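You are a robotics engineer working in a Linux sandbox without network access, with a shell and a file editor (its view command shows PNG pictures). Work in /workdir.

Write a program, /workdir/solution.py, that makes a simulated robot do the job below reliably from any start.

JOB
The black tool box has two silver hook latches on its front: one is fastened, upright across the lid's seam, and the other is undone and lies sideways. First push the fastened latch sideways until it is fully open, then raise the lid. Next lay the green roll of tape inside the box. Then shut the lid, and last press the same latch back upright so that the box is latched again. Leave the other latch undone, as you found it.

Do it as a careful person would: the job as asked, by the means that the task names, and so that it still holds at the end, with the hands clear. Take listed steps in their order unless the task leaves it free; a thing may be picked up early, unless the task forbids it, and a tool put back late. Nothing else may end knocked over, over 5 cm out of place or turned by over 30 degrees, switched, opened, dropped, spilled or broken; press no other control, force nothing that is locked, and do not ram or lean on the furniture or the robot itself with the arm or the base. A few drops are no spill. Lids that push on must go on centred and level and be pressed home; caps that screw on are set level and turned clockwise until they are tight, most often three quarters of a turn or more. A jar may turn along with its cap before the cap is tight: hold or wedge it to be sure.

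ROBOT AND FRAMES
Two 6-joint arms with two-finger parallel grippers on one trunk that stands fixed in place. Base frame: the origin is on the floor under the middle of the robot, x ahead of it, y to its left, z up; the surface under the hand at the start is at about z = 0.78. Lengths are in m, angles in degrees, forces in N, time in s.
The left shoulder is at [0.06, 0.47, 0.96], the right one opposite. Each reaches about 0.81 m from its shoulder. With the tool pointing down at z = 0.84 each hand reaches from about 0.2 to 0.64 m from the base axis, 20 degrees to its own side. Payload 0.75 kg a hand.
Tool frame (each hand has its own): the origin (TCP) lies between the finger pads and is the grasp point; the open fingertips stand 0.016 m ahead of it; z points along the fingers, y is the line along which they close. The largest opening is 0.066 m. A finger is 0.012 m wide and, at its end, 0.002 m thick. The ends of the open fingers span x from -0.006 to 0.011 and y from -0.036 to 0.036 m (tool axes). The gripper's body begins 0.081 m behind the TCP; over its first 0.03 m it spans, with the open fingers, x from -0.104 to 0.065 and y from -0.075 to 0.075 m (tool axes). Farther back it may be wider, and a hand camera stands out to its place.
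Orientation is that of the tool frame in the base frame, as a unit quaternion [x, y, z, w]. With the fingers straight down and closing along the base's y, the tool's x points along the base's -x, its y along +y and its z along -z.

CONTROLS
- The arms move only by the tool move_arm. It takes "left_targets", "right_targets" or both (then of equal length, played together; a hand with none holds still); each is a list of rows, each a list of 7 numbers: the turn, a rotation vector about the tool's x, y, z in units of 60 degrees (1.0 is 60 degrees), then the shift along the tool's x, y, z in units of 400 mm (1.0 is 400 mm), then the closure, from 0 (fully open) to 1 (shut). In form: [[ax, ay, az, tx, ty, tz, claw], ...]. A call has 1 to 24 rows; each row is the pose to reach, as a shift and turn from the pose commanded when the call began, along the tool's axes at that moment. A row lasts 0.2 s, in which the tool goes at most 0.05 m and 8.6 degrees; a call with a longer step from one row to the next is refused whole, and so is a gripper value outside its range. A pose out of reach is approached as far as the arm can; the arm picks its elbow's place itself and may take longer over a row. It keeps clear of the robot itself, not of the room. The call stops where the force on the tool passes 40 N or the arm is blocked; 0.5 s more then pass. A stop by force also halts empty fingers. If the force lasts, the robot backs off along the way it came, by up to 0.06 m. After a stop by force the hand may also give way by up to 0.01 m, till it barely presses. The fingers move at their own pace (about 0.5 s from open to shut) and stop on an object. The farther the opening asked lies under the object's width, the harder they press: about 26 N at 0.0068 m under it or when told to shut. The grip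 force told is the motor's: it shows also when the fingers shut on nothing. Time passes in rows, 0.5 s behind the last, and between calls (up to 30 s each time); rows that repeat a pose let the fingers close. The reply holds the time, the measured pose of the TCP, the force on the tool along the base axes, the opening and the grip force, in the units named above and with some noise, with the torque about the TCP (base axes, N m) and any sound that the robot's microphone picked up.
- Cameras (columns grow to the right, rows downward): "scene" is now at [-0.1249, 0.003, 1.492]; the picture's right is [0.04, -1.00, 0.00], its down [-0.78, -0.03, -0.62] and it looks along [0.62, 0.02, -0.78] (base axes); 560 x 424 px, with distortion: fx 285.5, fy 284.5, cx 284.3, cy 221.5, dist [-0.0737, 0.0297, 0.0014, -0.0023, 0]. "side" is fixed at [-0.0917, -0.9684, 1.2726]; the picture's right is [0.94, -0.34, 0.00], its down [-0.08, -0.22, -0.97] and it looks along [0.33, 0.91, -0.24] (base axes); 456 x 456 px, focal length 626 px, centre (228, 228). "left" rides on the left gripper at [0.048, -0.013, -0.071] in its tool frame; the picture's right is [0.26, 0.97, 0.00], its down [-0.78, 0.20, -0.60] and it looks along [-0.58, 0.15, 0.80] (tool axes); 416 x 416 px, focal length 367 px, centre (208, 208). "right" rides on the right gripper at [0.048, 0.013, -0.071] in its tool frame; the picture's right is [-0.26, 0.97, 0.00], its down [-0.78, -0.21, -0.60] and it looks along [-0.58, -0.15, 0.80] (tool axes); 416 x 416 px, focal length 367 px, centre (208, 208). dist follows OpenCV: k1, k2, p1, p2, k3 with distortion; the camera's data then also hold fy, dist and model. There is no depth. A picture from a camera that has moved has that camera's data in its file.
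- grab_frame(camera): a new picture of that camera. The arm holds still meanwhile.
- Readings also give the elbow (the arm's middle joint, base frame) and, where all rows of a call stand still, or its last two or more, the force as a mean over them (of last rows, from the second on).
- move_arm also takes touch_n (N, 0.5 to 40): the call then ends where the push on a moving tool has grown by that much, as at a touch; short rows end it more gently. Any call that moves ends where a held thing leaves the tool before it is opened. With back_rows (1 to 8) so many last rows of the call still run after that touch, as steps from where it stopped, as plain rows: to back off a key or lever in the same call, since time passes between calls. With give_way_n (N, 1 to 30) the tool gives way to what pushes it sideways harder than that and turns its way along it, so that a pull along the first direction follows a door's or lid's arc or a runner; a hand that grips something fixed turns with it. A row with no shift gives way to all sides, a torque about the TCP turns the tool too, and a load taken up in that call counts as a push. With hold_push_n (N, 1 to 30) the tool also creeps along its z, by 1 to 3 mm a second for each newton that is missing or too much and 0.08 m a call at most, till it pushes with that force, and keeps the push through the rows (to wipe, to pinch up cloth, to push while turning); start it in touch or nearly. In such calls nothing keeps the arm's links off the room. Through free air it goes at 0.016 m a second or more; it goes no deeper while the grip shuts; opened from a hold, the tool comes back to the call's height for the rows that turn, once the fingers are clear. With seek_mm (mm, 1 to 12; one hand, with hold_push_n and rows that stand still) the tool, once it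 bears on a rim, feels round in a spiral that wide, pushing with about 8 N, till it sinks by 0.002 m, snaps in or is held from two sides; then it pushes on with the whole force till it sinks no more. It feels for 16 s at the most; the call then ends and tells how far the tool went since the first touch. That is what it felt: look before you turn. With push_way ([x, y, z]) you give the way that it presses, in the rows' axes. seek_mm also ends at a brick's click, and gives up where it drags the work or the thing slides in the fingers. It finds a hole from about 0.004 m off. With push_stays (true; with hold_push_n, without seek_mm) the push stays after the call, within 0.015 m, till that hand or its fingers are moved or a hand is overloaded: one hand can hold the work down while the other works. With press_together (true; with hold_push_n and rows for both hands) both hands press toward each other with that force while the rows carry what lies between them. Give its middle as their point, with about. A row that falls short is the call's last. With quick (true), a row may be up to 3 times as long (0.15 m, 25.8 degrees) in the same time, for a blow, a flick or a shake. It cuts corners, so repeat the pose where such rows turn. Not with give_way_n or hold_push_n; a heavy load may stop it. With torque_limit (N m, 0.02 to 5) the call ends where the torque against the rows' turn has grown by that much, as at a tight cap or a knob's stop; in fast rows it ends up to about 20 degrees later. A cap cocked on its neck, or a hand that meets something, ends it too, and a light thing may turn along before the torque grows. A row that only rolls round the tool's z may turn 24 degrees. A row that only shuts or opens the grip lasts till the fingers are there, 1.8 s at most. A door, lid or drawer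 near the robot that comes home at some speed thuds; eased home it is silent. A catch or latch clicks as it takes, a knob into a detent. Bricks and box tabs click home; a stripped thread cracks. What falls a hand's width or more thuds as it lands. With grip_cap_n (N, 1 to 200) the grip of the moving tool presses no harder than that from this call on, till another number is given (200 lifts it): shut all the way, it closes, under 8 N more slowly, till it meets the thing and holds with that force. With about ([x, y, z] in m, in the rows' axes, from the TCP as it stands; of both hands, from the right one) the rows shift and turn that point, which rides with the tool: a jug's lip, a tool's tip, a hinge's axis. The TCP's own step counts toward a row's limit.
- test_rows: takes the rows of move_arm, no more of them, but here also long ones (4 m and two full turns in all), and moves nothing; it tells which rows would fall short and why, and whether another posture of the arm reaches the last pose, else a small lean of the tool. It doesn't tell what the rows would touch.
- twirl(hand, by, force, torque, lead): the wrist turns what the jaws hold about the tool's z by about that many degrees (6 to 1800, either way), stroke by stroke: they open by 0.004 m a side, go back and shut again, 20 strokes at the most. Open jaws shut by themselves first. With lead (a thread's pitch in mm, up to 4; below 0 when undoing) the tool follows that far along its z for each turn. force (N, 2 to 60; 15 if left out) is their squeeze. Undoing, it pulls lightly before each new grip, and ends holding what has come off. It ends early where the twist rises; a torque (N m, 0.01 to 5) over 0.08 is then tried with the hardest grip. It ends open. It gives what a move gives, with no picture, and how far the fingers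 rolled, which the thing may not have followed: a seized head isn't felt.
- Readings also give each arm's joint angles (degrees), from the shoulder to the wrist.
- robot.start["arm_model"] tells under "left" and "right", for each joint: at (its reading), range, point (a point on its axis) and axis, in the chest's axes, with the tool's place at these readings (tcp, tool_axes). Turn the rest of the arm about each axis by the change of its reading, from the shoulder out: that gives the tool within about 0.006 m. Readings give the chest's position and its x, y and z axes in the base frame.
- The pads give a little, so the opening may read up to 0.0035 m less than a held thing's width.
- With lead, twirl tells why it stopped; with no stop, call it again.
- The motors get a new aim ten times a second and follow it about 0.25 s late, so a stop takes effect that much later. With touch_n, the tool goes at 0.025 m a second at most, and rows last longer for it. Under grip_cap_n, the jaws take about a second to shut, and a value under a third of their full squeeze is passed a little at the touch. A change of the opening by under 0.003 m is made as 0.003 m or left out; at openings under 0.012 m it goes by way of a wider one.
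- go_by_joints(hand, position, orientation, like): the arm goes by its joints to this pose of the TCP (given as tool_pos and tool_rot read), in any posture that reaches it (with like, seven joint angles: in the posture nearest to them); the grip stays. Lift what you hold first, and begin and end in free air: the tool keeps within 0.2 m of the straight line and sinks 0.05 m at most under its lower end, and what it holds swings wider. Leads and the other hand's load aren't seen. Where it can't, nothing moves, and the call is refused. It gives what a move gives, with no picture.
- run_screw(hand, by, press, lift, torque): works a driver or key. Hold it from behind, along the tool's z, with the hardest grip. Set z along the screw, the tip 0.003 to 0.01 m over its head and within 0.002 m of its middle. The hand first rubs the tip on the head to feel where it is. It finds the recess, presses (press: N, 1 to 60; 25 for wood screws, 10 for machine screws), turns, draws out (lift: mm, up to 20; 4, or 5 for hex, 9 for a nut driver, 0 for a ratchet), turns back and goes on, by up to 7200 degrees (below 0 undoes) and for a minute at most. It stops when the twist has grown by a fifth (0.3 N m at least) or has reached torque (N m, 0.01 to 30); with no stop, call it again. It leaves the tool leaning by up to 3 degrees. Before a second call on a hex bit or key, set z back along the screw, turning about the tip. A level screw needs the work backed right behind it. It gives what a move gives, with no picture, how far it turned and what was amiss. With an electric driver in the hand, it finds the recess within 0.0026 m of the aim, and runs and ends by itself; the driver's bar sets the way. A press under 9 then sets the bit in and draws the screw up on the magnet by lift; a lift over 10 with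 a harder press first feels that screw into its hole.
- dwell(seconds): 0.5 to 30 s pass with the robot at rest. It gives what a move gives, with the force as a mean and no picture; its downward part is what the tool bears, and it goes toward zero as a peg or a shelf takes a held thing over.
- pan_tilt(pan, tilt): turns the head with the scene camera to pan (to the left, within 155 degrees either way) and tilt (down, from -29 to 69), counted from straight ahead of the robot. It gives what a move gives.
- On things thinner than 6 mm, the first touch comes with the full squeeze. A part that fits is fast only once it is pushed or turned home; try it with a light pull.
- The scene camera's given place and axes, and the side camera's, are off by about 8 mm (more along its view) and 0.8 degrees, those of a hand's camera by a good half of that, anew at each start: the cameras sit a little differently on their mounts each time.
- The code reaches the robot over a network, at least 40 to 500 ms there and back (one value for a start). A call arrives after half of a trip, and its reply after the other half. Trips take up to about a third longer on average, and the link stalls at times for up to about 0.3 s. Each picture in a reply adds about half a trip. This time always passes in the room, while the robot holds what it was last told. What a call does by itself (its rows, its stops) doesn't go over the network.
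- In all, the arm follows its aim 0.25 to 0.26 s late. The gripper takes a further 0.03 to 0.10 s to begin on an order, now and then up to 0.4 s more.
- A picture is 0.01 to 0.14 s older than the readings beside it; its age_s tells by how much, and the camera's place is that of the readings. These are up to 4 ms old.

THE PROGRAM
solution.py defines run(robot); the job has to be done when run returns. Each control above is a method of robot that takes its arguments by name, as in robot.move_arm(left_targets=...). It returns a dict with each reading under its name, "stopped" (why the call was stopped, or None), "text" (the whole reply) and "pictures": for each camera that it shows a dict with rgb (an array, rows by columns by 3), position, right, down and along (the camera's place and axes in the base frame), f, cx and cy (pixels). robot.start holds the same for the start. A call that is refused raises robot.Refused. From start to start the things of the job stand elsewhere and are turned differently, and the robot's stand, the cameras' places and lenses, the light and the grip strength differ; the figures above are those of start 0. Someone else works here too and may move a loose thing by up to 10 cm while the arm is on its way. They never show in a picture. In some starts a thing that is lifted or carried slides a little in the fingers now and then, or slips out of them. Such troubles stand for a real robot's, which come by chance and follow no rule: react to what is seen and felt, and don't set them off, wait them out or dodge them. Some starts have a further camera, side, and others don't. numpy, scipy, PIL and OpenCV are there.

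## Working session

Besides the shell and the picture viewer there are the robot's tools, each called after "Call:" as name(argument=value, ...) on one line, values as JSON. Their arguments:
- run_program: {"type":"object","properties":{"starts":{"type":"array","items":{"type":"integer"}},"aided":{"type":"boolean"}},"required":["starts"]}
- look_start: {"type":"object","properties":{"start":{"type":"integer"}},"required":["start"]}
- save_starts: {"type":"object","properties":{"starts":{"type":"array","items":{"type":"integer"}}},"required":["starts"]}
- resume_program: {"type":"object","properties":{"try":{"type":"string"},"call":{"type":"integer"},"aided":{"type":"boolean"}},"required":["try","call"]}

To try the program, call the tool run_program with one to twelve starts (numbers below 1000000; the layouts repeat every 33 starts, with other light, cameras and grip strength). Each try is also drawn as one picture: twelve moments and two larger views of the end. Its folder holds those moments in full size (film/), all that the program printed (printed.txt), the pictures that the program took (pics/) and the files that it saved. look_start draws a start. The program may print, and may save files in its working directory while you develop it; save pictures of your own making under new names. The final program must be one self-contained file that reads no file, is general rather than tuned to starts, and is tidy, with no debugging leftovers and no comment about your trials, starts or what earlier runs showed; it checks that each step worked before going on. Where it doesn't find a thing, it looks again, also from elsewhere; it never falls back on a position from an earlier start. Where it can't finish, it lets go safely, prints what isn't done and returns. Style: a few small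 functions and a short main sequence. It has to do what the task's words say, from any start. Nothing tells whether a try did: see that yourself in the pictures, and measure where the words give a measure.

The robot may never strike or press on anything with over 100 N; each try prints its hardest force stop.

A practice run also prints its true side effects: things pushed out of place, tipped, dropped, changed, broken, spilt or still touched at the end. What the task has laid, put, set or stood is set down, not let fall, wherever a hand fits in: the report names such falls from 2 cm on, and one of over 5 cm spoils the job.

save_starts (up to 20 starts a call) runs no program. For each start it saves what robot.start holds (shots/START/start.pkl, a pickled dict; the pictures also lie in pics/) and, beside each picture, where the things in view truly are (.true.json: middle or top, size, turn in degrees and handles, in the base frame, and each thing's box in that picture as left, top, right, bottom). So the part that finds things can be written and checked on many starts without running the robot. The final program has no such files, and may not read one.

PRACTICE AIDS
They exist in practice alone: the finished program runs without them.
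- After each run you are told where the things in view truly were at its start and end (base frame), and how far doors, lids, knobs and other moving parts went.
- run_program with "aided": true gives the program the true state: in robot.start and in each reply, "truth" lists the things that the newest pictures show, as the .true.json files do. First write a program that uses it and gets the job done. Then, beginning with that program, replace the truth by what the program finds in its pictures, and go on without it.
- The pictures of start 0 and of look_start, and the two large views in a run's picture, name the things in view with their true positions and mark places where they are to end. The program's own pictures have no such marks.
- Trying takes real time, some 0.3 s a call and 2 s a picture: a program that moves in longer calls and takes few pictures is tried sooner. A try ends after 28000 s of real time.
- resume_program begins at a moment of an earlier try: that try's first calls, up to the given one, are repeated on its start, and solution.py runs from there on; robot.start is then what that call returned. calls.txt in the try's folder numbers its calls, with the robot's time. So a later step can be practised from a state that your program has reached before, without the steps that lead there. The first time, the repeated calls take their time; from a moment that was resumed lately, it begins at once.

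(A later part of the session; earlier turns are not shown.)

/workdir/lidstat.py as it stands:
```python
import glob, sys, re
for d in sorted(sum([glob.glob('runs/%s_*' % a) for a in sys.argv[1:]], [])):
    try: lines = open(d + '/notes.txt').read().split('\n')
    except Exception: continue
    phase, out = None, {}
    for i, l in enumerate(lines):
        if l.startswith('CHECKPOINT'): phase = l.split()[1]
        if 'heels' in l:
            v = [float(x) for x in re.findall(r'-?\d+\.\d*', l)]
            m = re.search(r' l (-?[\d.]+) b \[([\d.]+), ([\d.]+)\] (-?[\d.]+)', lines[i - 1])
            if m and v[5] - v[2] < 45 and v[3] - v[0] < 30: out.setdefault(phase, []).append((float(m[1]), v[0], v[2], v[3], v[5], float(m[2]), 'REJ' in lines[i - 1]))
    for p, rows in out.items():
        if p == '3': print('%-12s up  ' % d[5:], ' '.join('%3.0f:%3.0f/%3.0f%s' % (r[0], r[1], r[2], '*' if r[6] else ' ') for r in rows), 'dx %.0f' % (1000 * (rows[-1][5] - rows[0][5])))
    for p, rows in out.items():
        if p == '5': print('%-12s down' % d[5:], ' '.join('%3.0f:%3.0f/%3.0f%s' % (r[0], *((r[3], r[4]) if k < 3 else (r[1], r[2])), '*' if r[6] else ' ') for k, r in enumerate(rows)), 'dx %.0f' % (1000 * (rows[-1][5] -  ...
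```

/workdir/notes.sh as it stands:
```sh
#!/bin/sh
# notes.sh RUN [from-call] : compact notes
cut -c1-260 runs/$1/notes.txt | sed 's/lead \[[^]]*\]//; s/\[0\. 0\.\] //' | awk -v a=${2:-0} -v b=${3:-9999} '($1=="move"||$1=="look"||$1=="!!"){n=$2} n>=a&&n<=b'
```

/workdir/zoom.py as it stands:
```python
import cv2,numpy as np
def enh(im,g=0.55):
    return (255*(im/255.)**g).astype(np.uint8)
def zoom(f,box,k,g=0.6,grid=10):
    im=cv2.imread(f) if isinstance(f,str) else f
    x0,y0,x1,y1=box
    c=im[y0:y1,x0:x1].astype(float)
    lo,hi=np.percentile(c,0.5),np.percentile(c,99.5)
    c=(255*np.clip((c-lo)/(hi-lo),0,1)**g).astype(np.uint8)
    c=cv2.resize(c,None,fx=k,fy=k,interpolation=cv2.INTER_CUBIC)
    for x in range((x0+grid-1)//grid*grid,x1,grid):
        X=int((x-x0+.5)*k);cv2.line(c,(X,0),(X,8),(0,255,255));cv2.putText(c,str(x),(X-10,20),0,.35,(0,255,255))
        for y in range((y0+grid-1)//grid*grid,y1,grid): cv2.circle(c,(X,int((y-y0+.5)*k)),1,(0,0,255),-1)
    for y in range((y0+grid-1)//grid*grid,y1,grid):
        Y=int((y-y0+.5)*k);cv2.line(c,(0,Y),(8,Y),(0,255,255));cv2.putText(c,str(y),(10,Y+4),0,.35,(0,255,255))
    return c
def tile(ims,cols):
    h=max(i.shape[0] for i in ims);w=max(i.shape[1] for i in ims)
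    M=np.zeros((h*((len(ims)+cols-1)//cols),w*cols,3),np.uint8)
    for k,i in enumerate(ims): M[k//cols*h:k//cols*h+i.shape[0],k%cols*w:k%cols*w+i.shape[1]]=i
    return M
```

Call:
run_program(starts=[6,18,11,14,16,20,23,24,27,30,31,0], aided=true)

```text
start 6: the program ran to its end; ended at 296 s after 172 calls; force stops 0; side effects: none; picture: runs/020_start6/film.png
truly, at the start (base frame, m): right tool box hook middle [0.279, -0.018, 0.905], turned to 0.0 degrees (shut 0.0, open 90.0); tool box lid middle [0.388, 0.1, 0.947], turned to -0.0 degrees (shut 0.0, open 105.0); insulating tape middle [0.306, -0.148, 0.789], turned -83.0 degrees; left tool box hook middle [0.279, 0.188, 0.875], turned to 90.0 degrees (shut 0.0, open 90.0); tool box middle [0.39, 0.1, 0.841], turned -90.0 degrees; spare heating element middle [0.578, 0.059, 0.793], turned 60.0 degrees
truly, at the end (base frame, m): right tool box hook middle [0.278, -0.014, 0.905], turned to 0.0 degrees (shut 0.0, open 90.0); tool box lid middle [0.39, 0.102, 0.947], turned to -0.0 degrees (shut 0.0, open 105.0); insulating tape middle [0.386, 0.051, 0.793], turned -83.0 degrees; left tool box hook middle [0.282, 0.192, 0.875], turned to 90.0 degrees (shut 0.0, open 90.0); tool box middle [0.392, 0.102, 0.841], turned -91.0 degrees
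truly, parts that move: right tool box hook turns from 0 (shut) to 90 (open) degrees: 0 at the start, 0 to 90 on the way, 0 at the end; tool box lid turns from 0 (shut) to 105 (open) degrees: -0 at the start, -0 to 105 on the way, -0 at the end; left tool box hook turns from 0 (shut) to 90 (open) degrees: 90 at the start, 90 to 90 on the way, 90 at the end; amplifier treble knob turns from -135 (shut) to 135 (open) degrees: -0 at the start, -0 to -0 on the way, -0 at the end; test bulb switch turns from -11 (shut) to 11 (open) degrees: -11 at the start, -11 to -11 on the way, -11 at the end; amplifier bass knob turns from -135 (shut) to 135 (open) degrees: -0 at the start, -0 to -0 on the way, -0 at the end; amplifier volume knob turns from -135 (shut) to 135 (open) degrees: -0 at the start, -0 to -0 on the way, -0 at the end
Done: the tape is in the box, and the box is shut and latched.
calls 172 time 296.1 low matches [(64, 0.61), (66, 0.66), (68, 0.56), (112, 0.7)]

start 18: the program ran to its end; ended at 293 s after 175 calls; force stops 0; side effects: none; picture: runs/020_start18/film.png
truly, at the start (base frame, m): right tool box hook middle [0.264, -0.055, 0.905], turned to 0.0 degrees (shut 0.0, open 90.0); tool box lid middle [0.373, 0.063, 0.947], turned to -0.0 degrees (shut 0.0, open 105.0); insulating tape middle [0.41, -0.29, 0.789], turned -83.0 degrees; left tool box hook middle [0.264, 0.151, 0.875], turned to 90.0 degrees (shut 0.0, open 90.0); tool box middle [0.375, 0.063, 0.841], turned -90.0 degrees
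truly, at the end (base frame, m): right tool box hook middle [0.265, -0.057, 0.905], turned to 0.0 degrees (shut 0.0, open 90.0); tool box lid middle [0.374, 0.061, 0.947], turned to -0.0 degrees (shut 0.0, open 105.0); insulating tape middle [0.36, 0.005, 0.793], turned -82.0 degrees; left tool box hook middle [0.265, 0.149, 0.875], turned to 90.0 degrees (shut 0.0, open 90.0); tool box middle [0.375, 0.061, 0.841], turned -90.0 degrees
truly, parts that move: right tool box hook turns from 0 (shut) to 90 (open) degrees: 0 at the start, 0 to 90 on the way, 0 at the end; tool box lid turns from 0 (shut) to 105 (open) degrees: -0 at the start, -0 to 105 on the way, -0 at the end; left tool box hook turns from 0 (shut) to 90 (open) degrees: 90 at the start, 90 to 90 on the way, 90 at the end; amplifier treble knob turns from -135 (shut) to 135 (open) degrees: -0 at the start, -0 to -0 on the way, -0 at the end; amplifier bass knob turns from -135 (shut) to 135 (open) degrees: -0 at the start, -0 to -0 on the way, -0 at the end; amplifier volume knob turns from -135 (shut) to 135 (open) degrees: -0 at the start, -0 to -0 on the way, -0 at the end; test bulb switch turns from -11 (shut) to 11 (open) degrees: -11 at the start, -11 to -11 on the way, -11 at the end
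Done: the tape is in the box, and the box is shut and latched.
calls 175 time 292.7 low matches [(64, 0.63), (66, 0.67), (68, 0.6)]

start 11: the program ran to its end; ended at 277 s after 171 calls; force stops 0; side effects: none; picture: runs/020_start11/film.png
truly, at the start (base frame, m): right tool box hook middle [0.279, 0.032, 0.905], turned to 0.0 degrees (shut 0.0, open 90.0); tool box lid middle [0.388, 0.15, 0.947], turned to -0.0 degrees (shut 0.0, open 105.0); insulating tape middle [0.302, -0.137, 0.789], turned -107.0 degrees; left tool box hook middle [0.279, 0.238, 0.875], turned to 90.0 degrees (shut 0.0, open 90.0); tool box middle [0.39, 0.15, 0.841], turned -90.0 degrees; steel parts dish middle [0.57, 0.28, 0.801], turned -90.0 degrees; soldering iron rest middle [0.569, -0.03, 0.8], turned -90.0 degrees
truly, at the end (base frame, m): right tool box hook middle [0.278, 0.032, 0.905], turned to 0.0 degrees (shut 0.0, open 90.0); tool box lid middle [0.388, 0.15, 0.947], turned to -0.0 degrees (shut 0.0, open 105.0); insulating tape middle [0.375, 0.096, 0.793], turned -106.0 degrees; left tool box hook middle [0.279, 0.238, 0.875], turned to 90.0 degrees (shut 0.0, open 90.0); tool box middle [0.389, 0.15, 0.841], turned -90.0 degrees
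truly, parts that move: right tool box hook turns from 0 (shut) to 90 (open) degrees: 0 at the start, 0 to 90 on the way, 0 at the end; tool box lid turns from 0 (shut) to 105 (open) degrees: -0 at the start, -0 to 105 on the way, -0 at the end; left tool box hook turns from 0 (shut) to 90 (open) degrees: 90 at the start, 90 to 90 on the way, 90 at the end; amplifier treble knob turns from -135 (shut) to 135 (open) degrees: -0 at the start, -0 to -0 on the way, -0 at the end; amplifier bass knob turns from -135 (shut) to 135 (open) degrees: -0 at the start, -0 to -0 on the way, -0 at the end; amplifier volume knob turns from -135 (shut) to 135 (open) degrees: -0 at the start, -0 to -0 on the way, -0 at the end; test bulb switch turns from -11 (shut) to 11 (open) degrees: -11 at the start, -11 to -11 on the way, -11 at the end
Done: the tape is in the box, and the box is shut and latched.
calls 171 time 276.6 low matches [(64, 0.62), (66, 0.47), (118, 0.67), (120, 0.62), (128, 0.66)]

start 14: the program ran to its end; ended at 276 s after 170 calls; force stops 0; side effects: none; picture: runs/020_start14/film.png
truly, at the start (base frame, m): right tool box hook middle [0.279, 0.031, 0.905], turned to 0.0 degrees (shut 0.0, open 90.0); tool box lid middle [0.388, 0.15, 0.947], turned to -0.0 degrees (shut 0.0, open 105.0); insulating tape middle [0.306, -0.137, 0.789], turned -114.0 degrees; left tool box hook middle [0.279, 0.237, 0.875], turned to 90.0 degrees (shut 0.0, open 90.0); tool box middle [0.39, 0.15, 0.841], turned -90.0 degrees; steel parts dish middle [0.57, 0.28, 0.801], turned -90.0 degrees
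truly, at the end (base frame, m): right tool box hook middle [0.278, 0.034, 0.905], turned to 0.0 degrees (shut 0.0, open 90.0); tool box lid middle [0.389, 0.151, 0.947], turned to -0.0 degrees (shut 0.0, open 105.0); insulating tape middle [0.376, 0.096, 0.793], turned -114.0 degrees; left tool box hook middle [0.281, 0.24, 0.875], turned to 90.0 degrees (shut 0.0, open 90.0); tool box middle [0.39, 0.151, 0.841], turned -91.0 degrees; tin of nuts middle [0.535, 0.4, 0.8], turned -90.0 degrees
truly, parts that move: right tool box hook turns from 0 (shut) to 90 (open) degrees: 0 at the start, 0 to 90 on the way, 0 at the end; tool box lid turns from 0 (shut) to 105 (open) degrees: -0 at the start, -0 to 105 on the way, -0 at the end; left tool box hook turns from 0 (shut) to 90 (open) degrees: 90 at the start, 90 to 90 on the way, 90 at the end; amplifier treble knob turns from -135 (shut) to 135 (open) degrees: -0 at the start, -0 to -0 on the way, -0 at the end; amplifier bass knob turns from -135 (shut) to 135 (open) degrees: -0 at the start, -0 to -0 on the way, -0 at the end; amplifier volume knob turns from -135 (shut) to 135 (open) degrees: -0 at the start, -0 to -0 on the way, -0 at the end; test bulb switch turns from -11 (shut) to 11 (open) degrees: -11 at the start, -11 to -11 on the way, -11 at the end
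Done: the tape is in the box, and the box is shut and latched.
calls 170 time 276.1 low matches [(64, 0.7), (66, 0.46), (106, 0.72), (109, 0.68), (116, 0.64), (118, 0.68), (122, 0.71), (149, 0.68)]

start 16: the program ran to its end; ended at 316 s after 176 calls; force stops 0; side effects: none; picture: runs/020_start16/film.png
truly, at the start (base frame, m): right tool box hook middle [0.279, 0.031, 0.905], turned to 0.0 degrees (shut 0.0, open 90.0); tool box lid middle [0.388, 0.15, 0.947], turned to -0.0 degrees (shut 0.0, open 105.0); insulating tape middle [0.4, -0.124, 0.789], turned 3.0 degrees; left tool box hook middle [0.279, 0.237, 0.875], turned to 90.0 degrees (shut 0.0, open 90.0); tool box middle [0.39, 0.15, 0.841], turned -90.0 degrees; spare heating element middle [0.578, 0.109, 0.793], turned 60.0 degrees; steel parts dish middle [0.57, 0.28, 0.801], turned -90.0 degrees; stick of solder middle [0.59, 0.17, 0.782], turned -84.0 degrees; soldering iron rest middle [0.569, -0.03, 0.8], turned -90.0 degrees; new pointed soldering bit middle [0.586, 0.05, 0.783], turned -90.0 degrees
truly, at the end (base frame, m): right tool box hook middle [0.278, 0.032, 0.905], turned to 0.0 degrees (shut 0.0, open 90.0); tool box lid middle [0.388, 0.15, 0.947], turned to -0.0 degrees (shut 0.0, open 105.0); insulating tape middle [0.375, 0.098, 0.793], turned 10.0 degrees; left tool box hook middle [0.279, 0.238, 0.875], turned to 90.0 degrees (shut 0.0, open 90.0); tool box middle [0.389, 0.15, 0.841], turned -90.0 degrees
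truly, parts that move: right tool box hook turns from 0 (shut) to 90 (open) degrees: 0 at the start, 0 to 90 on the way, 0 at the end; tool box lid turns from 0 (shut) to 105 (open) degrees: -0 at the start, -0 to 105 on the way, -0 at the end; left tool box hook turns from 0 (shut) to 90 (open) degrees: 90 at the start, 90 to 90 on the way, 90 at the end; amplifier treble knob turns from -135 (shut) to 135 (open) degrees: -0 at the start, -0 to -0 on the way, -0 at the end; amplifier bass knob turns from -135 (shut) to 135 (open) degrees: -0 at the start, -0 to -0 on the way, -0 at the end; amplifier volume knob turns from -135 (shut) to 135 (open) degrees: -0 at the start, -0 to -0 on the way, -0 at the end; test bulb switch turns from -11 (shut) to 11 (open) degrees: -11 at the start, -11 to -11 on the way, -11 at the end
Done: the tape is in the box, and the box is shut and latched.
calls 176 time 315.9 low matches [(65, 0.57), (119, 0.64), (123, 0.67)]

start 20: the program ran to its end; ended at 310 s after 173 calls; force stops 0; side effects: none; picture: runs/020_start20/film.png
truly, at the start (base frame, m): right tool box hook middle [0.279, -0.019, 0.905], turned to 0.0 degrees (shut 0.0, open 90.0); tool box lid middle [0.388, 0.1, 0.947], turned to -0.0 degrees (shut 0.0, open 105.0); insulating tape middle [0.284, -0.278, 0.789], turned -155.0 degrees; left tool box hook middle [0.279, 0.187, 0.875], turned to 90.0 degrees (shut 0.0, open 90.0); tool box middle [0.39, 0.1, 0.841], turned -90.0 degrees
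truly, at the end (base frame, m): right tool box hook middle [0.279, -0.014, 0.905], turned to 0.0 degrees (shut 0.0, open 90.0); tool box lid middle [0.39, 0.103, 0.947], turned to -0.0 degrees (shut 0.0, open 105.0); insulating tape middle [0.379, 0.051, 0.793], turned -166.0 degrees; left tool box hook middle [0.282, 0.192, 0.875], turned to 90.0 degrees (shut 0.0, open 90.0); tool box middle [0.391, 0.103, 0.841], turned -91.0 degrees
truly, parts that move: right tool box hook turns from 0 (shut) to 90 (open) degrees: 0 at the start, 0 to 90 on the way, 0 at the end; tool box lid turns from 0 (shut) to 105 (open) degrees: -0 at the start, -0 to 105 on the way, -0 at the end; left tool box hook turns from 0 (shut) to 90 (open) degrees: 90 at the start, 90 to 90 on the way, 90 at the end; amplifier treble knob turns from -135 (shut) to 135 (open) degrees: -0 at the start, -0 to -0 on the way, -0 at the end; amplifier bass knob turns from -135 (shut) to 135 (open) degrees: -0 at the start, -0 to -0 on the way, -0 at the end; amplifier volume knob turns from -135 (shut) to 135 (open) degrees: -0 at the start, -0 to -0 on the way, -0 at the end; test bulb switch turns from -11 (shut) to 11 (open) degrees: -11 at the start, -11 to -11 on the way, -11 at the end
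Done: the tape is in the box, and the box is shut and latched.
calls 173 time 310.3 low matches [(67, 0.65), (71, 0.66), (122, 0.7), (126, 0.67)]

start 23: the program ran to its end; ended at 371 s after 195 calls; force stops 1, the hardest at 40 N; side effects: none; picture: runs/020_start23/film.png
truly, at the start (base frame, m): right tool box hook middle [0.279, -0.019, 0.905], turned to 0.0 degrees (shut 0.0, open 90.0); tool box lid middle [0.388, 0.1, 0.947], turned to -0.0 degrees (shut 0.0, open 105.0); insulating tape middle [0.363, -0.25, 0.789], turned 120.0 degrees; left tool box hook middle [0.279, 0.187, 0.875], turned to 90.0 degrees (shut 0.0, open 90.0); tool box middle [0.39, 0.1, 0.841], turned -90.0 degrees
truly, at the end (base frame, m): right tool box hook middle [0.28, -0.013, 0.905], turned to 0.0 degrees (shut 0.0, open 90.0); tool box lid middle [0.391, 0.103, 0.947], turned to -0.0 degrees (shut 0.0, open 105.0); insulating tape middle [0.381, 0.05, 0.793], turned 112.0 degrees; left tool box hook middle [0.284, 0.193, 0.875], turned to 90.0 degrees (shut 0.0, open 90.0); tool box middle [0.393, 0.103, 0.841], turned -91.0 degrees; tin of nuts middle [0.535, 0.35, 0.8], turned -90.0 degrees
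truly, parts that move: right tool box hook turns from 0 (shut) to 90 (open) degrees: 0 at the start, 0 to 90 on the way, 0 at the end; tool box lid turns from 0 (shut) to 105 (open) degrees: -0 at the start, -0 to 105 on the way, -0 at the end; left tool box hook turns from 0 (shut) to 90 (open) degrees: 90 at the start, 90 to 90 on the way, 90 at the end; amplifier treble knob turns from -135 (shut) to 135 (open) degrees: -0 at the start, -0 to -0 on the way, -0 at the end; amplifier bass knob turns from -135 (shut) to 135 (open) degrees: -0 at the start, -0 to -0 on the way, -0 at the end; amplifier volume knob turns from -135 (shut) to 135 (open) degrees: -0 at the start, -0 to -0 on the way, -0 at the end; test bulb switch turns from -11 (shut) to 11 (open) degrees: -11 at the start, -11 to -11 on the way, -11 at the end
   !! 160 move_arm ['stopped in row 10 (left hand): the force on the tool passed its limit at 40 N (the readings are from after the stop); the commanded pose is now the measured one']
swing_latch, try 1: stopped in row 10 (left hand): the force on the tool passed its limit at 40 N (the readings are from after the stop); the commanded pose is now the measured one
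Done: the tape is in the box, and the box is shut and latched.
calls 195 time 371.0 low matches [(69, 0.7), (121, 0.57)]

start 24: the program ran to its end; ended at 323 s after 170 calls; force stops 0; side effects: none; picture: runs/020_start24/film.png
truly, at the start (base frame, m): right tool box hook middle [0.279, 0.032, 0.905], turned to 0.0 degrees (shut 0.0, open 90.0); tool box lid middle [0.388, 0.15, 0.947], turned to -0.0 degrees (shut 0.0, open 105.0); insulating tape middle [0.351, -0.177, 0.789], turned -10.0 degrees; left tool box hook middle [0.279, 0.238, 0.875], turned to 90.0 degrees (shut 0.0, open 90.0); tool box middle [0.39, 0.15, 0.841], turned -90.0 degrees; spare heating element middle [0.578, 0.109, 0.793], turned 60.0 degrees; steel parts dish middle [0.57, 0.28, 0.801], turned -90.0 degrees; stick of solder middle [0.59, 0.17, 0.782], turned -84.0 degrees; soldering iron rest middle [0.569, -0.03, 0.8], turned -90.0 degrees
truly, at the end (base frame, m): right tool box hook middle [0.278, 0.031, 0.905], turned to 0.0 degrees (shut 0.0, open 90.0); tool box lid middle [0.388, 0.15, 0.947], turned to -0.0 degrees (shut 0.0, open 105.0); insulating tape middle [0.374, 0.097, 0.793], turned -10.0 degrees; left tool box hook middle [0.279, 0.237, 0.875], turned to 90.0 degrees (shut 0.0, open 90.0); tool box middle [0.389, 0.15, 0.841], turned -90.0 degrees
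truly, parts that move: right tool box hook turns from 0 (shut) to 90 (open) degrees: 0 at the start, 0 to 89.7 on the way, 0 at the end; tool box lid turns from 0 (shut) to 105 (open) degrees: -0 at the start, -0 to 105 on the way, -0 at the end; left tool box hook turns from 0 (shut) to 90 (open) degrees: 90 at the start, 90 to 90 on the way, 90 at the end; amplifier treble knob turns from -135 (shut) to 135 (open) degrees: -0 at the start, -0 to -0 on the way, -0 at the end; amplifier bass knob turns from -135 (shut) to 135 (open) degrees: -0 at the start, -0 to -0 on the way, -0 at the end; amplifier volume knob turns from -135 (shut) to 135 (open) degrees: -0 at the start, -0 to -0 on the way, -0 at the end; test bulb switch turns from -11 (shut) to 11 (open) degrees: -11 at the start, -11 to -11 on the way, -11 at the end
Done: the tape is in the box, and the box is shut and latched.
calls 170 time 323.3 low matches [(63, 0.65), (65, 0.61)]

start 27: the program ran to its end; ended at 284 s after 173 calls; force stops 0; side effects: none; picture: runs/020_start27/film.png
truly, at the start (base frame, m): right tool box hook middle [0.245, 0.014, 0.905], turned to 0.0 degrees (shut 0.0, open 90.0); tool box lid middle [0.358, 0.129, 0.947], turned to -0.0 degrees (shut 0.0, open 105.0); insulating tape middle [0.254, -0.239, 0.789], turned -43.0 degrees; left tool box hook middle [0.252, 0.22, 0.875], turned to 90.0 degrees (shut 0.0, open 90.0); tool box middle [0.36, 0.129, 0.841], turned -92.0 degrees; spare heating element middle [0.578, 0.109, 0.793], turned 60.0 degrees; steel parts dish middle [0.57, 0.28, 0.801], turned -90.0 degrees; stick of solder middle [0.59, 0.17, 0.782], turned -84.0 degrees
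truly, at the end (base frame, m): right tool box hook middle [0.246, 0.013, 0.905], turned to 0.0 degrees (shut 0.0, open 90.0); tool box lid middle [0.359, 0.128, 0.947], turned to -0.0 degrees (shut 0.0, open 105.0); insulating tape middle [0.346, 0.077, 0.793], turned -43.0 degrees; left tool box hook middle [0.253, 0.219, 0.875], turned to 90.0 degrees (shut 0.0, open 90.0); tool box middle [0.361, 0.128, 0.841], turned -92.0 degrees; tin of nuts middle [0.535, 0.4, 0.8], turned -90.0 degrees
truly, parts that move: right tool box hook turns from 0 (shut) to 90 (open) degrees: 0 at the start, 0 to 90 on the way, 0 at the end; tool box lid turns from 0 (shut) to 105 (open) degrees: -0 at the start, -0 to 105 on the way, -0 at the end; left tool box hook turns from 0 (shut) to 90 (open) degrees: 90 at the start, 90 to 90 on the way, 90 at the end; amplifier treble knob turns from -135 (shut) to 135 (open) degrees: -0 at the start, -0 to -0 on the way, -0 at the end; amplifier bass knob turns from -135 (shut) to 135 (open) degrees: -0 at the start, -0 to -0 on the way, -0 at the end; amplifier volume knob turns from -135 (shut) to 135 (open) degrees: -0 at the start, -0 to -0 on the way, -0 at the end; test bulb switch turns from -11 (shut) to 11 (open) degrees: -11 at the start, -11 to -11 on the way, -11 at the end
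Done: the tape is in the box, and the box is shut and latched.
calls 173 time 284.2 low matches [(34, 0.71), (63, 0.7), (116, 0.71), (120, 0.7), (124, 0.69)]

start 30: the program ran to its end; ended at 428 s after 235 calls; force stops 0; side effects: none; picture: runs/020_start30/film.png
truly, at the start (base frame, m): right tool box hook middle [0.279, 0.031, 0.905], turned to 0.0 degrees (shut 0.0, open 90.0); tool box lid middle [0.388, 0.15, 0.947], turned to -0.0 degrees (shut 0.0, open 105.0); insulating tape middle [0.265, -0.217, 0.789], turned -12.0 degrees; left tool box hook middle [0.279, 0.237, 0.875], turned to 90.0 degrees (shut 0.0, open 90.0); tool box middle [0.39, 0.15, 0.841], turned -90.0 degrees; steel parts dish middle [0.57, 0.28, 0.801], turned -90.0 degrees; spare heating element middle [0.578, 0.109, 0.793], turned 60.0 degrees; soldering iron rest middle [0.569, -0.03, 0.8], turned -90.0 degrees
truly, at the end (base frame, m): right tool box hook middle [0.279, 0.034, 0.905], turned to 0.0 degrees (shut 0.0, open 90.0); tool box lid middle [0.391, 0.15, 0.947], turned to -0.0 degrees (shut 0.0, open 105.0); insulating tape middle [0.384, 0.096, 0.793], turned -14.0 degrees; left tool box hook middle [0.284, 0.24, 0.875], turned to 90.0 degrees (shut 0.0, open 90.0); tool box middle [0.393, 0.15, 0.841], turned -92.0 degrees
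truly, parts that move: right tool box hook turns from 0 (shut) to 90 (open) degrees: 0 at the start, 0 to 90 on the way, 0 at the end; tool box lid turns from 0 (shut) to 105 (open) degrees: -0 at the start, -0 to 105 on the way, -0 at the end; left tool box hook turns from 0 (shut) to 90 (open) degrees: 90 at the start, 90 to 90 on the way, 90 at the end; amplifier treble knob turns from -135 (shut) to 135 (open) degrees: -0 at the start, -0 to -0 on the way, -0 at the end; amplifier bass knob turns from -135 (shut) to 135 (open) degrees: -0 at the start, -0 to -0 on the way, -0 at the end; amplifier volume knob turns from -135 (shut) to 135 (open) degrees: -0 at the start, -0 to -0 on the way, -0 at the end; test bulb switch turns from -11 (shut) to 11 (open) degrees: -11 at the start, -11 to -11 on the way, -11 at the end
swing_latch, try 1: the latch is not to be seen
swing_latch, try 2: the latch is not to be seen
Done: the tape is in the box, and the box is shut and latched.
calls 235 time 428.1 low matches [(38, 0.61), (60, 0.66), (64, 0.65), (67, 0.56), (89, 0.65), (175, 0.72), (179, 0.65)]

start 31: the program ran to its end; ended at 318 s after 184 calls; force stops 0; side effects: none; picture: runs/020_start31/film.png
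truly, at the start (base frame, m): right tool box hook middle [0.279, 0.032, 0.905], turned to 0.0 degrees (shut 0.0, open 90.0); tool box lid middle [0.388, 0.15, 0.947], turned to -0.0 degrees (shut 0.0, open 105.0); insulating tape middle [0.299, -0.203, 0.789], turned 173.0 degrees; left tool box hook middle [0.279, 0.238, 0.875], turned to 90.0 degrees (shut 0.0, open 90.0); tool box middle [0.39, 0.15, 0.841], turned -90.0 degrees; steel parts dish middle [0.57, 0.28, 0.801], turned -90.0 degrees; soldering iron rest middle [0.569, -0.03, 0.8], turned -90.0 degrees
truly, at the end (base frame, m): right tool box hook middle [0.278, 0.033, 0.905], turned to 0.0 degrees (shut 0.0, open 90.0); tool box lid middle [0.389, 0.15, 0.947], turned to -0.0 degrees (shut 0.0, open 105.0); insulating tape middle [0.376, 0.098, 0.793], turned 173.0 degrees; left tool box hook middle [0.281, 0.239, 0.875], turned to 90.0 degrees (shut 0.0, open 90.0); tool box middle [0.39, 0.15, 0.841], turned -91.0 degrees
truly, parts that move: right tool box hook turns from 0 (shut) to 90 (open) degrees: 0 at the start, 0 to 90 on the way, 0 at the end; tool box lid turns from 0 (shut) to 105 (open) degrees: -0 at the start, -0 to 105 on the way, -0 at the end; left tool box hook turns from 0 (shut) to 90 (open) degrees: 90 at the start, 90 to 90 on the way, 90 at the end; amplifier treble knob turns from -135 (shut) to 135 (open) degrees: -0 at the start, -0 to -0 on the way, -0 at the end; amplifier bass knob turns from -135 (shut) to 135 (open) degrees: -0 at the start, -0 to -0 on the way, -0 at the end; amplifier volume knob turns from -135 (shut) to 135 (open) degrees: -0 at the start, -0 to -0 on the way, -0 at the end; test bulb switch turns from -11 (shut) to 11 (open) degrees: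 -11 at the start, -11 to -11 on the way, -11 at the end
swing_lid, try 1: the lid is not where it was
Done: the tape is in the box, and the box is shut and latched.
calls 184 time 318.3 low matches [(62, 0.51), (64, 0.69), (66, 0.42), (110, 0.59), (122, 0.65), (129, 0.61), (131, 0.7)]

start 0: the program ran to its end; ended at 288 s after 185 calls; force stops 0; side effects: none; picture: runs/020_start0/film.png
truly, at the start (base frame, m): right tool box hook middle [0.279, 0.032, 0.905], turned to 0.0 degrees (shut 0.0, open 90.0); tool box lid middle [0.388, 0.15, 0.947], turned to -0.0 degrees (shut 0.0, open 105.0); insulating tape middle [0.409, -0.116, 0.789], turned -10.0 degrees; left tool box hook middle [0.279, 0.238, 0.875], turned to 90.0 degrees (shut 0.0, open 90.0); tool box middle [0.39, 0.15, 0.841], turned -90.0 degrees; spare heating element middle [0.578, 0.109, 0.793], turned 60.0 degrees; steel parts dish middle [0.57, 0.28, 0.801], turned -90.0 degrees; stick of solder middle [0.59, 0.17, 0.782], turned -84.0 degrees; soldering iron rest middle [0.569, -0.03, 0.8], turned -90.0 degrees
truly, at the end (base frame, m): right tool box hook middle [0.278, 0.033, 0.905], turned to 0.0 degrees (shut 0.0, open 90.0); tool box lid middle [0.388, 0.151, 0.947], turned to -0.0 degrees (shut 0.0, open 105.0); insulating tape middle [0.38, 0.095, 0.793], turned -10.0 degrees; left tool box hook middle [0.28, 0.239, 0.875], turned to 90.0 degrees (shut 0.0, open 90.0); tool box middle [0.39, 0.151, 0.841], turned -90.0 degrees
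truly, parts that move: right tool box hook turns from 0 (shut) to 90 (open) degrees: 0 at the start, 0 to 90 on the way, 0 at the end; tool box lid turns from 0 (shut) to 105 (open) degrees: -0 at the start, -0 to 105 on the way, -0 at the end; left tool box hook turns from 0 (shut) to 90 (open) degrees: 90 at the start, 90 to 90 on the way, 90 at the end; amplifier treble knob turns from -135 (shut) to 135 (open) degrees: -0 at the start, -0 to -0 on the way, -0 at the end; amplifier bass knob turns from -135 (shut) to 135 (open) degrees: -0 at the start, -0 to -0 on the way, -0 at the end; amplifier volume knob turns from -135 (shut) to 135 (open) degrees: -0 at the start, -0 to -0 on the way, -0 at the end; test bulb switch turns from -11 (shut) to 11 (open) degrees: -11 at the start, -11 to -11 on the way, -11 at the end
stow_tape, try 1: the tape has been moved
Done: the tape is in the box, and the box is shut and latched.
calls 185 time 287.5 low matches [(65, 0.72), (67, 0.67), (84, np.float32(0.2)), (126, 0.71)]
```

```bash
cd /workdir && ./notes.sh 020_start23 136 175 | cut -c1-190 | sed 's/ t \[.*//'
```

```text
move 136 at_work left err [-0.9  0.4  3. ] F [-6.6  0.5 -7.6] w 30.0  T h 90.0 l -0.0 b [0.392, 0.1] -90.0
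  look 139 survey scene match 0.95  shift  [-1.] [398.6  96.5  -0.1] [379.9  42.3] 1.1s T h 90.0 l -0.0 b [0.392, 0.1] -90.0
CHECKPOINT 6 139
  look 141 survey scene match 0.94  shift  [-1.] [398.3  96.4   0. ] [379.9  42.3] 1.4s T h 90.0 l -0.0 b [0.392, 0.1] -90.0
move 142 box_held right err [ 1.   1.4 -6.7] F [-14.3 -10.5  -8.9] w 66.0  T h 90.0 l -0.0 b [0.392, 0.1] -90.0
  look 143 box_held right match 0.85  shift [ 6.2 -1.2  2.3] [-0.7] [397.2  96.5  -0.4] [382.2  42.6] 2.1s T h 90.0 l -0.0 b [0.392, 0.1] -90.0
move 145 box_held right err [-0.9  1.4  1. ] F [1.7 0.  6.8] w 0.0  T h 90.0 l -0.0 b [0.392, 0.1] -90.0
move 146 box_held right err [1.5 0.5 1.9] F [2.  1.8 9.9] w 0.0  T h 90.0 l -0.0 b [0.392, 0.1] -90.0
move 147 box_held right err [ 4.2  6.  29.9] F [10.3 10.4 27.8] w 0.0  T h 90.0 l -0.0 b [0.392, 0.1] -90.0
move 148 face_latch left err [-4.4 -2.4 -2.4] F [ 0.8 -2.9  7.5] w 66.0  T h 90.0 l -0.0 b [0.392, 0.1] -90.0
  look 149 face_latch left match 0.94  shift [5.4 2.4 0.1] [-0.6] [396.8  96.3  -0.4] [382.1  42.4] 1.5s T h 90.0 l -0.0 b [0.392, 0.1] -90.0
     latch 92.6 90.0
move 150 swing_latch left err [ 1.   1.9 -0.1] F [-0.4 18.5  4.6] w 66.0  T h 90.0 l -0.0 b [0.392, 0.1] -90.0
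move 151 swing_latch left err [-0.4 -0.3 -0.6] F [ 0.2 19.   4.1] w 66.0  T h 90.0 l -0.0 b [0.392, 0.1] -90.0
  look 152 swing_latch left match 0.93  shift [-4.9 -3.3 -1.7] [-0.7] [398.5  98.1  -0.6] [382.2  42.4] 1.1s T h 90.0 l -0.0 b [0.392, 0.1] -90.0
     latch 91.1 90.0
move 153 swing_latch left err [-3.4 -1.4 -4. ] F [ -2.4 -16.9  -5.1] w 66.0  T h 90.0 l -0.0 b [0.392, 0.1] -90.0
move 154 swing_latch left err [-3.  -0.5 -4.6] F [ -0.9 -23.2 -10.4] w 66.0  T h 90.0 l -0.0 b [0.392, 0.1] -90.0
move 155 swing_latch left err [-3.  -0.1 -4.5] F [ -2.6 -20.1 -14.5] w 66.0  T h 89.9 l -0.0 b [0.392, 0.1] -90.0
move 156 swing_latch left err [-3.2 -0.1 -4.2] F [ -5.2  -7.1 -15.6] w 66.0  T h 89.5 l -0.0 b [0.392, 0.1] -90.0
  look 157 swing_latch left match 0.83  shift [-0.  -0.1 -0.4] [-0.7] [398.8  98.2  -0.9] [382.2  42.5] 0.6s T h 89.4 l -0.0 b [0.392, 0.1] -90.0
     latch 90.4 89.4
move 158 swing_latch left err [-3.   1.8 -0.8] F [ -5.  -26.3 -14.3] w 66.0  T h 40.7 l -0.0 b [0.392, 0.1] -90.0
  look 159 swing_latch left match 0.85  shift [1.3 0.2 1.4] [-0.7] [398.5  97.5  -0.8] [382.2  42.5] 4.8s T h 40.7 l -0.0 b [0.392, 0.1] -90.0
     latch 40.1 40.7
   !! 160 move_arm ['stopped in row 10 (left hand): the force on the tool passed its limit at 40 N (the readings are from after the stop); the commanded pose is now the measured one']
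move 160 swing_latch left err [-1.8  1.2 -7.8] F [-0.7  5.2  1.3] w 66.0  T h 12.3 l -0.0 b [0.393, 0.102] -91.0
move 161 at_work left err [-5.5 -3.2 -5.8] F [ 1.6  1.8 -8.7] w 66.0  T h 12.3 l -0.0 b [0.393, 0.102] -91.0
move 162 at_work left err [-0.7  0.3  0.7] F [ 0.6  0.6 -9.1] w 66.0  T h 12.3 l -0.0 b [0.393, 0.102] -91.0
move 163 at_work left err [-2.3  0.4  5.7] F [ 0.2 -2.1 -9.3] w 66.0  T h 12.3 l -0.0 b [0.393, 0.102] -91.0
move 164 at_work right err [-0.6  0.9  0.2] F [0.7 0.8 0.4] w 0.0  T h 12.3 l -0.0 b [0.393, 0.102] -91.0
move 165 at_work right err [ 2.  -2.4  5.7] F [ 0.2  0.7 -8.5] w 0.0  T h 12.3 l -0.0 b [0.393, 0.102] -91.0
move 166 at_work right err [-0.9 -3.4 -3.8] F [8.6 8.4 4.7] w 0.0  T h 12.3 l -0.0 b [0.393, 0.102] -91.0
  look 169 survey scene match 0.97  shift  [-0.6] [398.2  97.5  -0.9] [382.1  42.5] 0.4s T h 12.3 l -0.0 b [0.393, 0.102] -91.0
move 170 box_held right err [-1.9  2.9  2.4] F [-14.2 -10.7  -9. ] w 66.0  T h 12.3 l -0.0 b [0.393, 0.102] -91.0
  look 171 box_held right match 0.87  shift [ 0.8 -0.3 -0.1] [-0.3] [397.6  97.8  -1. ] [382.   42.3] 0.5s T h 12.3 l -0.0 b [0.393, 0.102] -91.0
move 173 box_held right err [1.8 2.5 1.6] F [1.4 0.9 7. ] w 0.0  T h 12.3 l -0.0 b [0.393, 0.102] -91.0
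move 174 box_held right err [-0.3  1.2  2. ] F [4.1 3.  9.9] w 0.0  T h 12.3 l -0.0 b [0.393, 0.102] -91.0
move 175 box_held right err [ 2.5  6.9 29.8] F [ 7.1  6.5 30.3] w 0.0  T h 12.3 l -0.0 b [0.393, 0.102] -91.0
```

```bash
cd /workdir && grep -n "latch\|CHECK" runs/020_start30/notes.txt | grep -v "^[0-9]*:move" | cut -c1-150; python3 lidstat.py 020 | sort -k2,2 -s
```

```text
3:CHECKPOINT 1 2
6:  look 6 face_latch left match 0.87  shift [ 5.8 -4.9  4.7] [-0.1] [395.4 157.3   1. ] [0. 0.] 0.6s T h 0.0 l -0.0 b [0.39, 0.15] -90.0 t [0.265, -0
7:     latch 0.2 0.0
11:CHECKPOINT 2 9
19:  look 19 face_latch left match 0.78  shift [ 1.6 -0.2  0.3] [-0.6] [393.2 155.4   0.8] [0. 0.] 1.7s T h 0.0 l -0.0 b [0.39, 0.15] -90.0 t [0.265, 
20:     latch 0.3 0.0
24:  look 23 swing_latch left match 0.77  shift [-3.3 -1.2  1.8] [-0.6] [393.6 155.9   0.9] [0. 0.] 1.8s T h 0.0 l -0.0 b [0.39, 0.15] -90.0 t [0.265,
25:     latch -0.2 0.0
29:  look 27 swing_latch left match 0.81  shift [-2.8 -0.3 -0.3] [-0.6] [395.1 156.6   0.9] [0. 0.] 2.7s T h 0.0 l -0.0 b [0.39, 0.15] -90.0 t [0.265,
30:     latch 0.1 0.0
32:  look 29 swing_latch left match 0.84  shift [ 2.5  1.3 -1.2] [-0.6] [394.9 155.6   0.7] [0. 0.] 2.6s T h 23.1 l -0.0 b [0.39, 0.149] -90.0 t [0.26
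33:     latch 23.1 23.1
35:  look 31 swing_latch left match 0.86  shift [0.6 0.8 0.2] [-0.6] [395.2 154.9   0.5] [0. 0.] 6.1s T h 53.7 l -0.0 b [0.39, 0.148] -90.0 t [0.265, 
36:     latch 53.4 53.7
38:  look 33 swing_latch left match 0.86  shift [ 0.9  0.  -1.5] [-0.6] [394.6 155.6   0.5] [0. 0.] 9.7s T h 79.2 l -0.0 b [0.39, 0.148] -90.0 t [0.26
39:     latch 79.8 79.2
41:  look 35 swing_latch left match 0.76  shift [-0.1 -0.1  0.2] [-0.6] [394.5 155.6   0.5] [0. 0.] 12.5s T h 89.6 l -0.0 b [0.39, 0.148] -90.0 t [0.2
42:     latch 89.9 89.6
45:  look 38 swing_latch left match 0.61 REJECTED shift [0. 0. 0.] [-0.6] [394.5 155.6   0.5] [0. 0.] 8.6s T h 90.0 l -0.0 b [0.39, 0.148] -90.0 t [0.
59:  look 55 face_latch left match 0.82  shift [ 2.7 -0.4 -2.2] [-0.7] [392.  154.2   0.4] [0. 0.] 1.6s T h 90.0 l -0.0 b [0.389, 0.148] -90.0 t [0.26
60:     latch 92.0 90.0
65:  look 60 swing_latch left match 0.66  shift [-2.2 -0.8  2.4] [-0.7] [391.6 154.8   0.7] [0. 0.] 9.3s T h 90.0 l -0.0 b [0.389, 0.148] -90.0 t [0.2
66:     latch 90.0 90.0
70:  look 64 swing_latch left match 0.65  shift [-4.3  0.9  0.4] [-0.7] [393.1 153.9   0.9] [0. 0.] 8.9s T h 90.0 l -0.0 b [0.389, 0.148] -90.0 t [0.2
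71:     latch 91.7 90.0
74:  look 67 swing_latch left match 0.56 REJECTED shift [0. 0. 0.] [-0.7] [393.1 153.9   0.9] [0. 0.] 9.0s T h 90.0 l -0.0 b [0.389, 0.148] -90.0 t [0
88:  look 84 face_latch left match 0.79  shift [ 1.5  0.4 -3. ] [-0.7] [391.2 154.2   0.3] [0. 0.] 0.7s T h 90.0 l -0.0 b [0.389, 0.147] -90.0 t [0.26
89:     latch 93.1 90.0
94:  look 89 swing_latch left match 0.65  shift [-2.8  0.4  1.4] [-0.7] [391.3 153.9   0.6] [0. 0.] 12.5s T h 90.0 l -0.0 b [0.389, 0.147] -90.0 t [0.
95:     latch 93.8 90.0
97:  look 91 swing_latch left match 0.72  shift [0.3 0.3 0. ] [-0.7] [390.9 153.9   0.7] [0. 0.] 10.6s T h 90.0 l -0.0 b [0.389, 0.147] -90.0 t [0.265
98:     latch 93.4 90.0
101:  look 94 swing_latch left match 0.75  shift [-1.4  0.5  1.4] [-0.7] [391.4 153.4   0.9] [0. 0.] 15.3s T h 90.0 l -0.0 b [0.389, 0.147] -90.0 t [0
102:     latch 90.9 90.0
109:CHECKPOINT 3 101
147:CHECKPOINT 4 132
185:CHECKPOINT 5 168
223:CHECKPOINT 6 199
231:  look 209 face_latch left match 0.91  shift [9.4 4.2 2.9] [0.3] [392.3 145.7  -0.3] [382.5  92.7] 0.7s T h 90.0 l -0.0 b [0.391, 0.146] -90.0 t [
232:     latch 89.3 90.0
237:  look 214 swing_latch left match 0.78  shift [-2.3 -0.9  0. ] [0.3] [392.7 146.1  -0.1] [382.5  92.7] 4.4s T h 90.0 l -0.0 b [0.391, 0.146] -90.0
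238:     latch 89.9 90.0
241:  look 217 swing_latch left match 0.83  shift [-1.8 -0.6 -0.6] [0.3] [393.6 146.2  -0.3] [382.4  92.7] 0.7s T h 90.0 l -0.0 b [0.391, 0.146] -90.0
242:     latch 90.1 90.0
244:  look 219 swing_latch left match 0.90  shift [ 1.4 -0.1  0.3] [0.3] [393.3 146.2  -0.5] [382.4  92.7] 3.7s T h 83.8 l -0.0 b [0.391, 0.146] -90.0
245:     latch 83.5 83.8
247:  look 221 swing_latch left match 0.81  shift [-2.4 -0.5  0.5] [0.3] [394.4 145.8  -0.4] [382.5  92.7] 0.6s T h 68.4 l -0.0 b [0.391, 0.146] -90.0
248:     latch 67.0 68.4
250:  look 223 swing_latch left match 0.89  shift [-0.2 -0.7  0.1] [0.3] [394.4 146.8  -0.3] [382.5  92.7] 0.6s T h 22.6 l -0.0 b [0.392, 0.146] -90.0
251:     latch 22.7 22.6
253:  look 225 swing_latch left match 0.91  shift [ 1.4 -5.8 -0.1] [0.3] [393.6 150.8  -0.5] [382.5  92.7] 0.7s T h -0.0 l -0.0 b [0.393, 0.15] -92.0 
254:     latch 0.6 -0.0
257:  look 228 swing_latch left match 0.88  shift [-0.  -0.3  0.2] [0.3] [393.8 151.1  -0.5] [382.5  92.7] 0.7s T h 0.0 l -0.0 b [0.393, 0.15] -92.0 t
258:     latch 0.8 0.0
020_start0   down  94:  5/ 17   81:  4/ 14   68:  7/ 13   49:  3/  5   36:  7/  5   22:  5/  5    9:  7/  5   -0:  7/  3  dx 0
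020_start6   down  94: -1/ 20   81:  7/ 15   68:  4/ 13   50:  1/  6   36:  9/  5   23:  6/  5   10:  7/  5   -0:  6/ -2  dx 0
020_start0   up    10:  8/  5   24:  7/  6   37:  5/  5   50:  4/  5   62:  4/  5   80:  6/-15  105: 11/-38  105: -4/ -7  dx -1
020_start6   up     8:  7/  4   23:  6/  4   37:  5/  4   50:  6/  5   63:  5/ -4*  76:  1/  5  105:  2/ -5* 105:  4/  1  dx 0
020_start11  down  94:  9/ 16   81:  7/ 14   68:  6/ 13   50:  9/  5   35:  7/  5   22:  6/  3   10:  4/  5   -0:  7/  1  dx 0
020_start14  down  93:  4/ 20   80:  6/ 14   68:  7/ 13   49:  5/  6   36:  7/  5   23:  6/  6   10:  7/  5   -0:  5/  1  dx 0
020_start16  down  93:  2/ 21   80:  4/ 15   68:  2/ 14   49:  6/  5   36:  7/  5   23:  4/  5   10:  5/  5   -0:  6/  2  dx 0
020_start18  down  94:  3/ 20   81:  3/ 16   69:  6/ 13   50:  7/  4   37:  8/  4   23:  5/  4   10:  7/  4   -0: 10/ -4  dx 1
020_start20  down  94:  2/ 18   81:  8/ 12   68:  6/ 13   50:  5/  5   36:  8/  5   22:  9/  5   10:  8/  4   -0:  5/ -1  dx 0
020_start23  down  94:  1/ 18   81:  4/ 24*  68: 11/ 11   50:  9/  2   37:  9/  2   23: 11/  2   10:  4/  4   -0:  9/ -2  dx 2
020_start24  down  93:  2/ 19   80:  5/ 15   68:  7/ 13   49:  3/  6   36:  7/  5   22:  5/  5   10:  8/  5   -0:  5/  0  dx 0
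020_start27  down  94:  5/ 18   81:  7/ 14   69:  4/ 13   50:  8/  4   36:  6/  4   22:  4/  4    9:  5/  4   -0:  9/ -5  dx 1
020_start30  down  93:  2/ 20   81:  4/ 15   68:  6/ 14   49:  8/  4   36:  6/  5   22:  7/  4    9:  7/  4   -0: 10/ -1  dx 2
020_start31  down  94:  6/ 26*  82:  8/ 15   68:  5/ 13   50:  8/  4   36:  3/  4   21:  6/  4    8:  7/  4   -0:  7/-10  dx 0
020_start11  up     9:  8/  3   23:  4/  5   37:  4/  6   49:  4/  6   62:  6/  6   81:  5/-15  105:  4/ -8* 105:  5/ -9  dx -1
020_start14  up    10:  8/  5   24:  7/  6   37:  7/  6   49:  5/  5   61:  4/  5   80:  6/-15  105:  3/ -7* 105:  5/-11  dx -1
020_start16  up     9:  8/  4   22:  7/  4   36:  6/  4   49:  4/  4   61:  8/  5   80:  6/-16  105:  3/ -7* 105:  5/-10  dx 0
020_start18  up     8:  7/  3   23: 11/  4   36:  6/  4   49:  4/  4   61:  5/  4   80: -0/-15  105:  4/ -7* 105:  8/ -7  dx 0
020_start20  up     9:  8/  4   24:  4/  4   37:  4/  4   50:  3/  4   62:  5/  4   81:  3/-15  105: -4/-47  105:  8/ -4  dx -1
020_start23  up     8:  7/  3   24:  5/  4   37:  4/  3   50: 10/  4   63:  3/  3   77:  3/  4   95:  1/-11  105:  3/ -6  dx 0
020_start24  up    10:  7/  4   23:  5/  5   36:  4/  5   49:  5/  5   61:  4/  5   79:  5/-16  105:  3/ -7* 105:  4/ -9  dx 0
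020_start27  up     9:  7/  4   23:  7/  4   36:  8/  5   48:  6/  4   61:  6/  4   80:  6/-17   94:  2/-14  105:  5/ -4  dx 0
020_start30  up    10:  7/  4   24:  7/  4   38:  6/  5   50:  7/  4   63:  5/  5   82:  4/-16   95:  3/-14  105:  4/ -5  dx 0
020_start31  up    10:  8/  4   23:  7/  4   37:  7/  4   50:  5/  4   63:  4/ -5*  82:  4/-17  105:  5/ -6* 105:  5/ -1  dx -1
```

```bash
cd /workdir && cat sheet.py; python3 sheet.py 020_start23 2 152 157 159 171
```

```text
import sys,glob,cv2
from zoom import tile
run=sys.argv[1];fs=sorted(glob.glob(f'runs/{run}/fit_*.jpg'))
ns=[int(a) for a in sys.argv[3:]]
if ns: fs=[f for f in fs if int(f[-7:-4]) in ns]
cols=int(sys.argv[2]);ims=[]
for f in fs:
    im=cv2.imread(f);k=1600/cols/im.shape[1];im=cv2.resize(im,None,fx=k,fy=k,interpolation=cv2.INTER_AREA);cv2.putText(im,f[-7:-4],(5,20),0,.7,(0,0,255),2);ims.append(im)
cv2.imwrite('v/a.png',tile(ims,cols))
```

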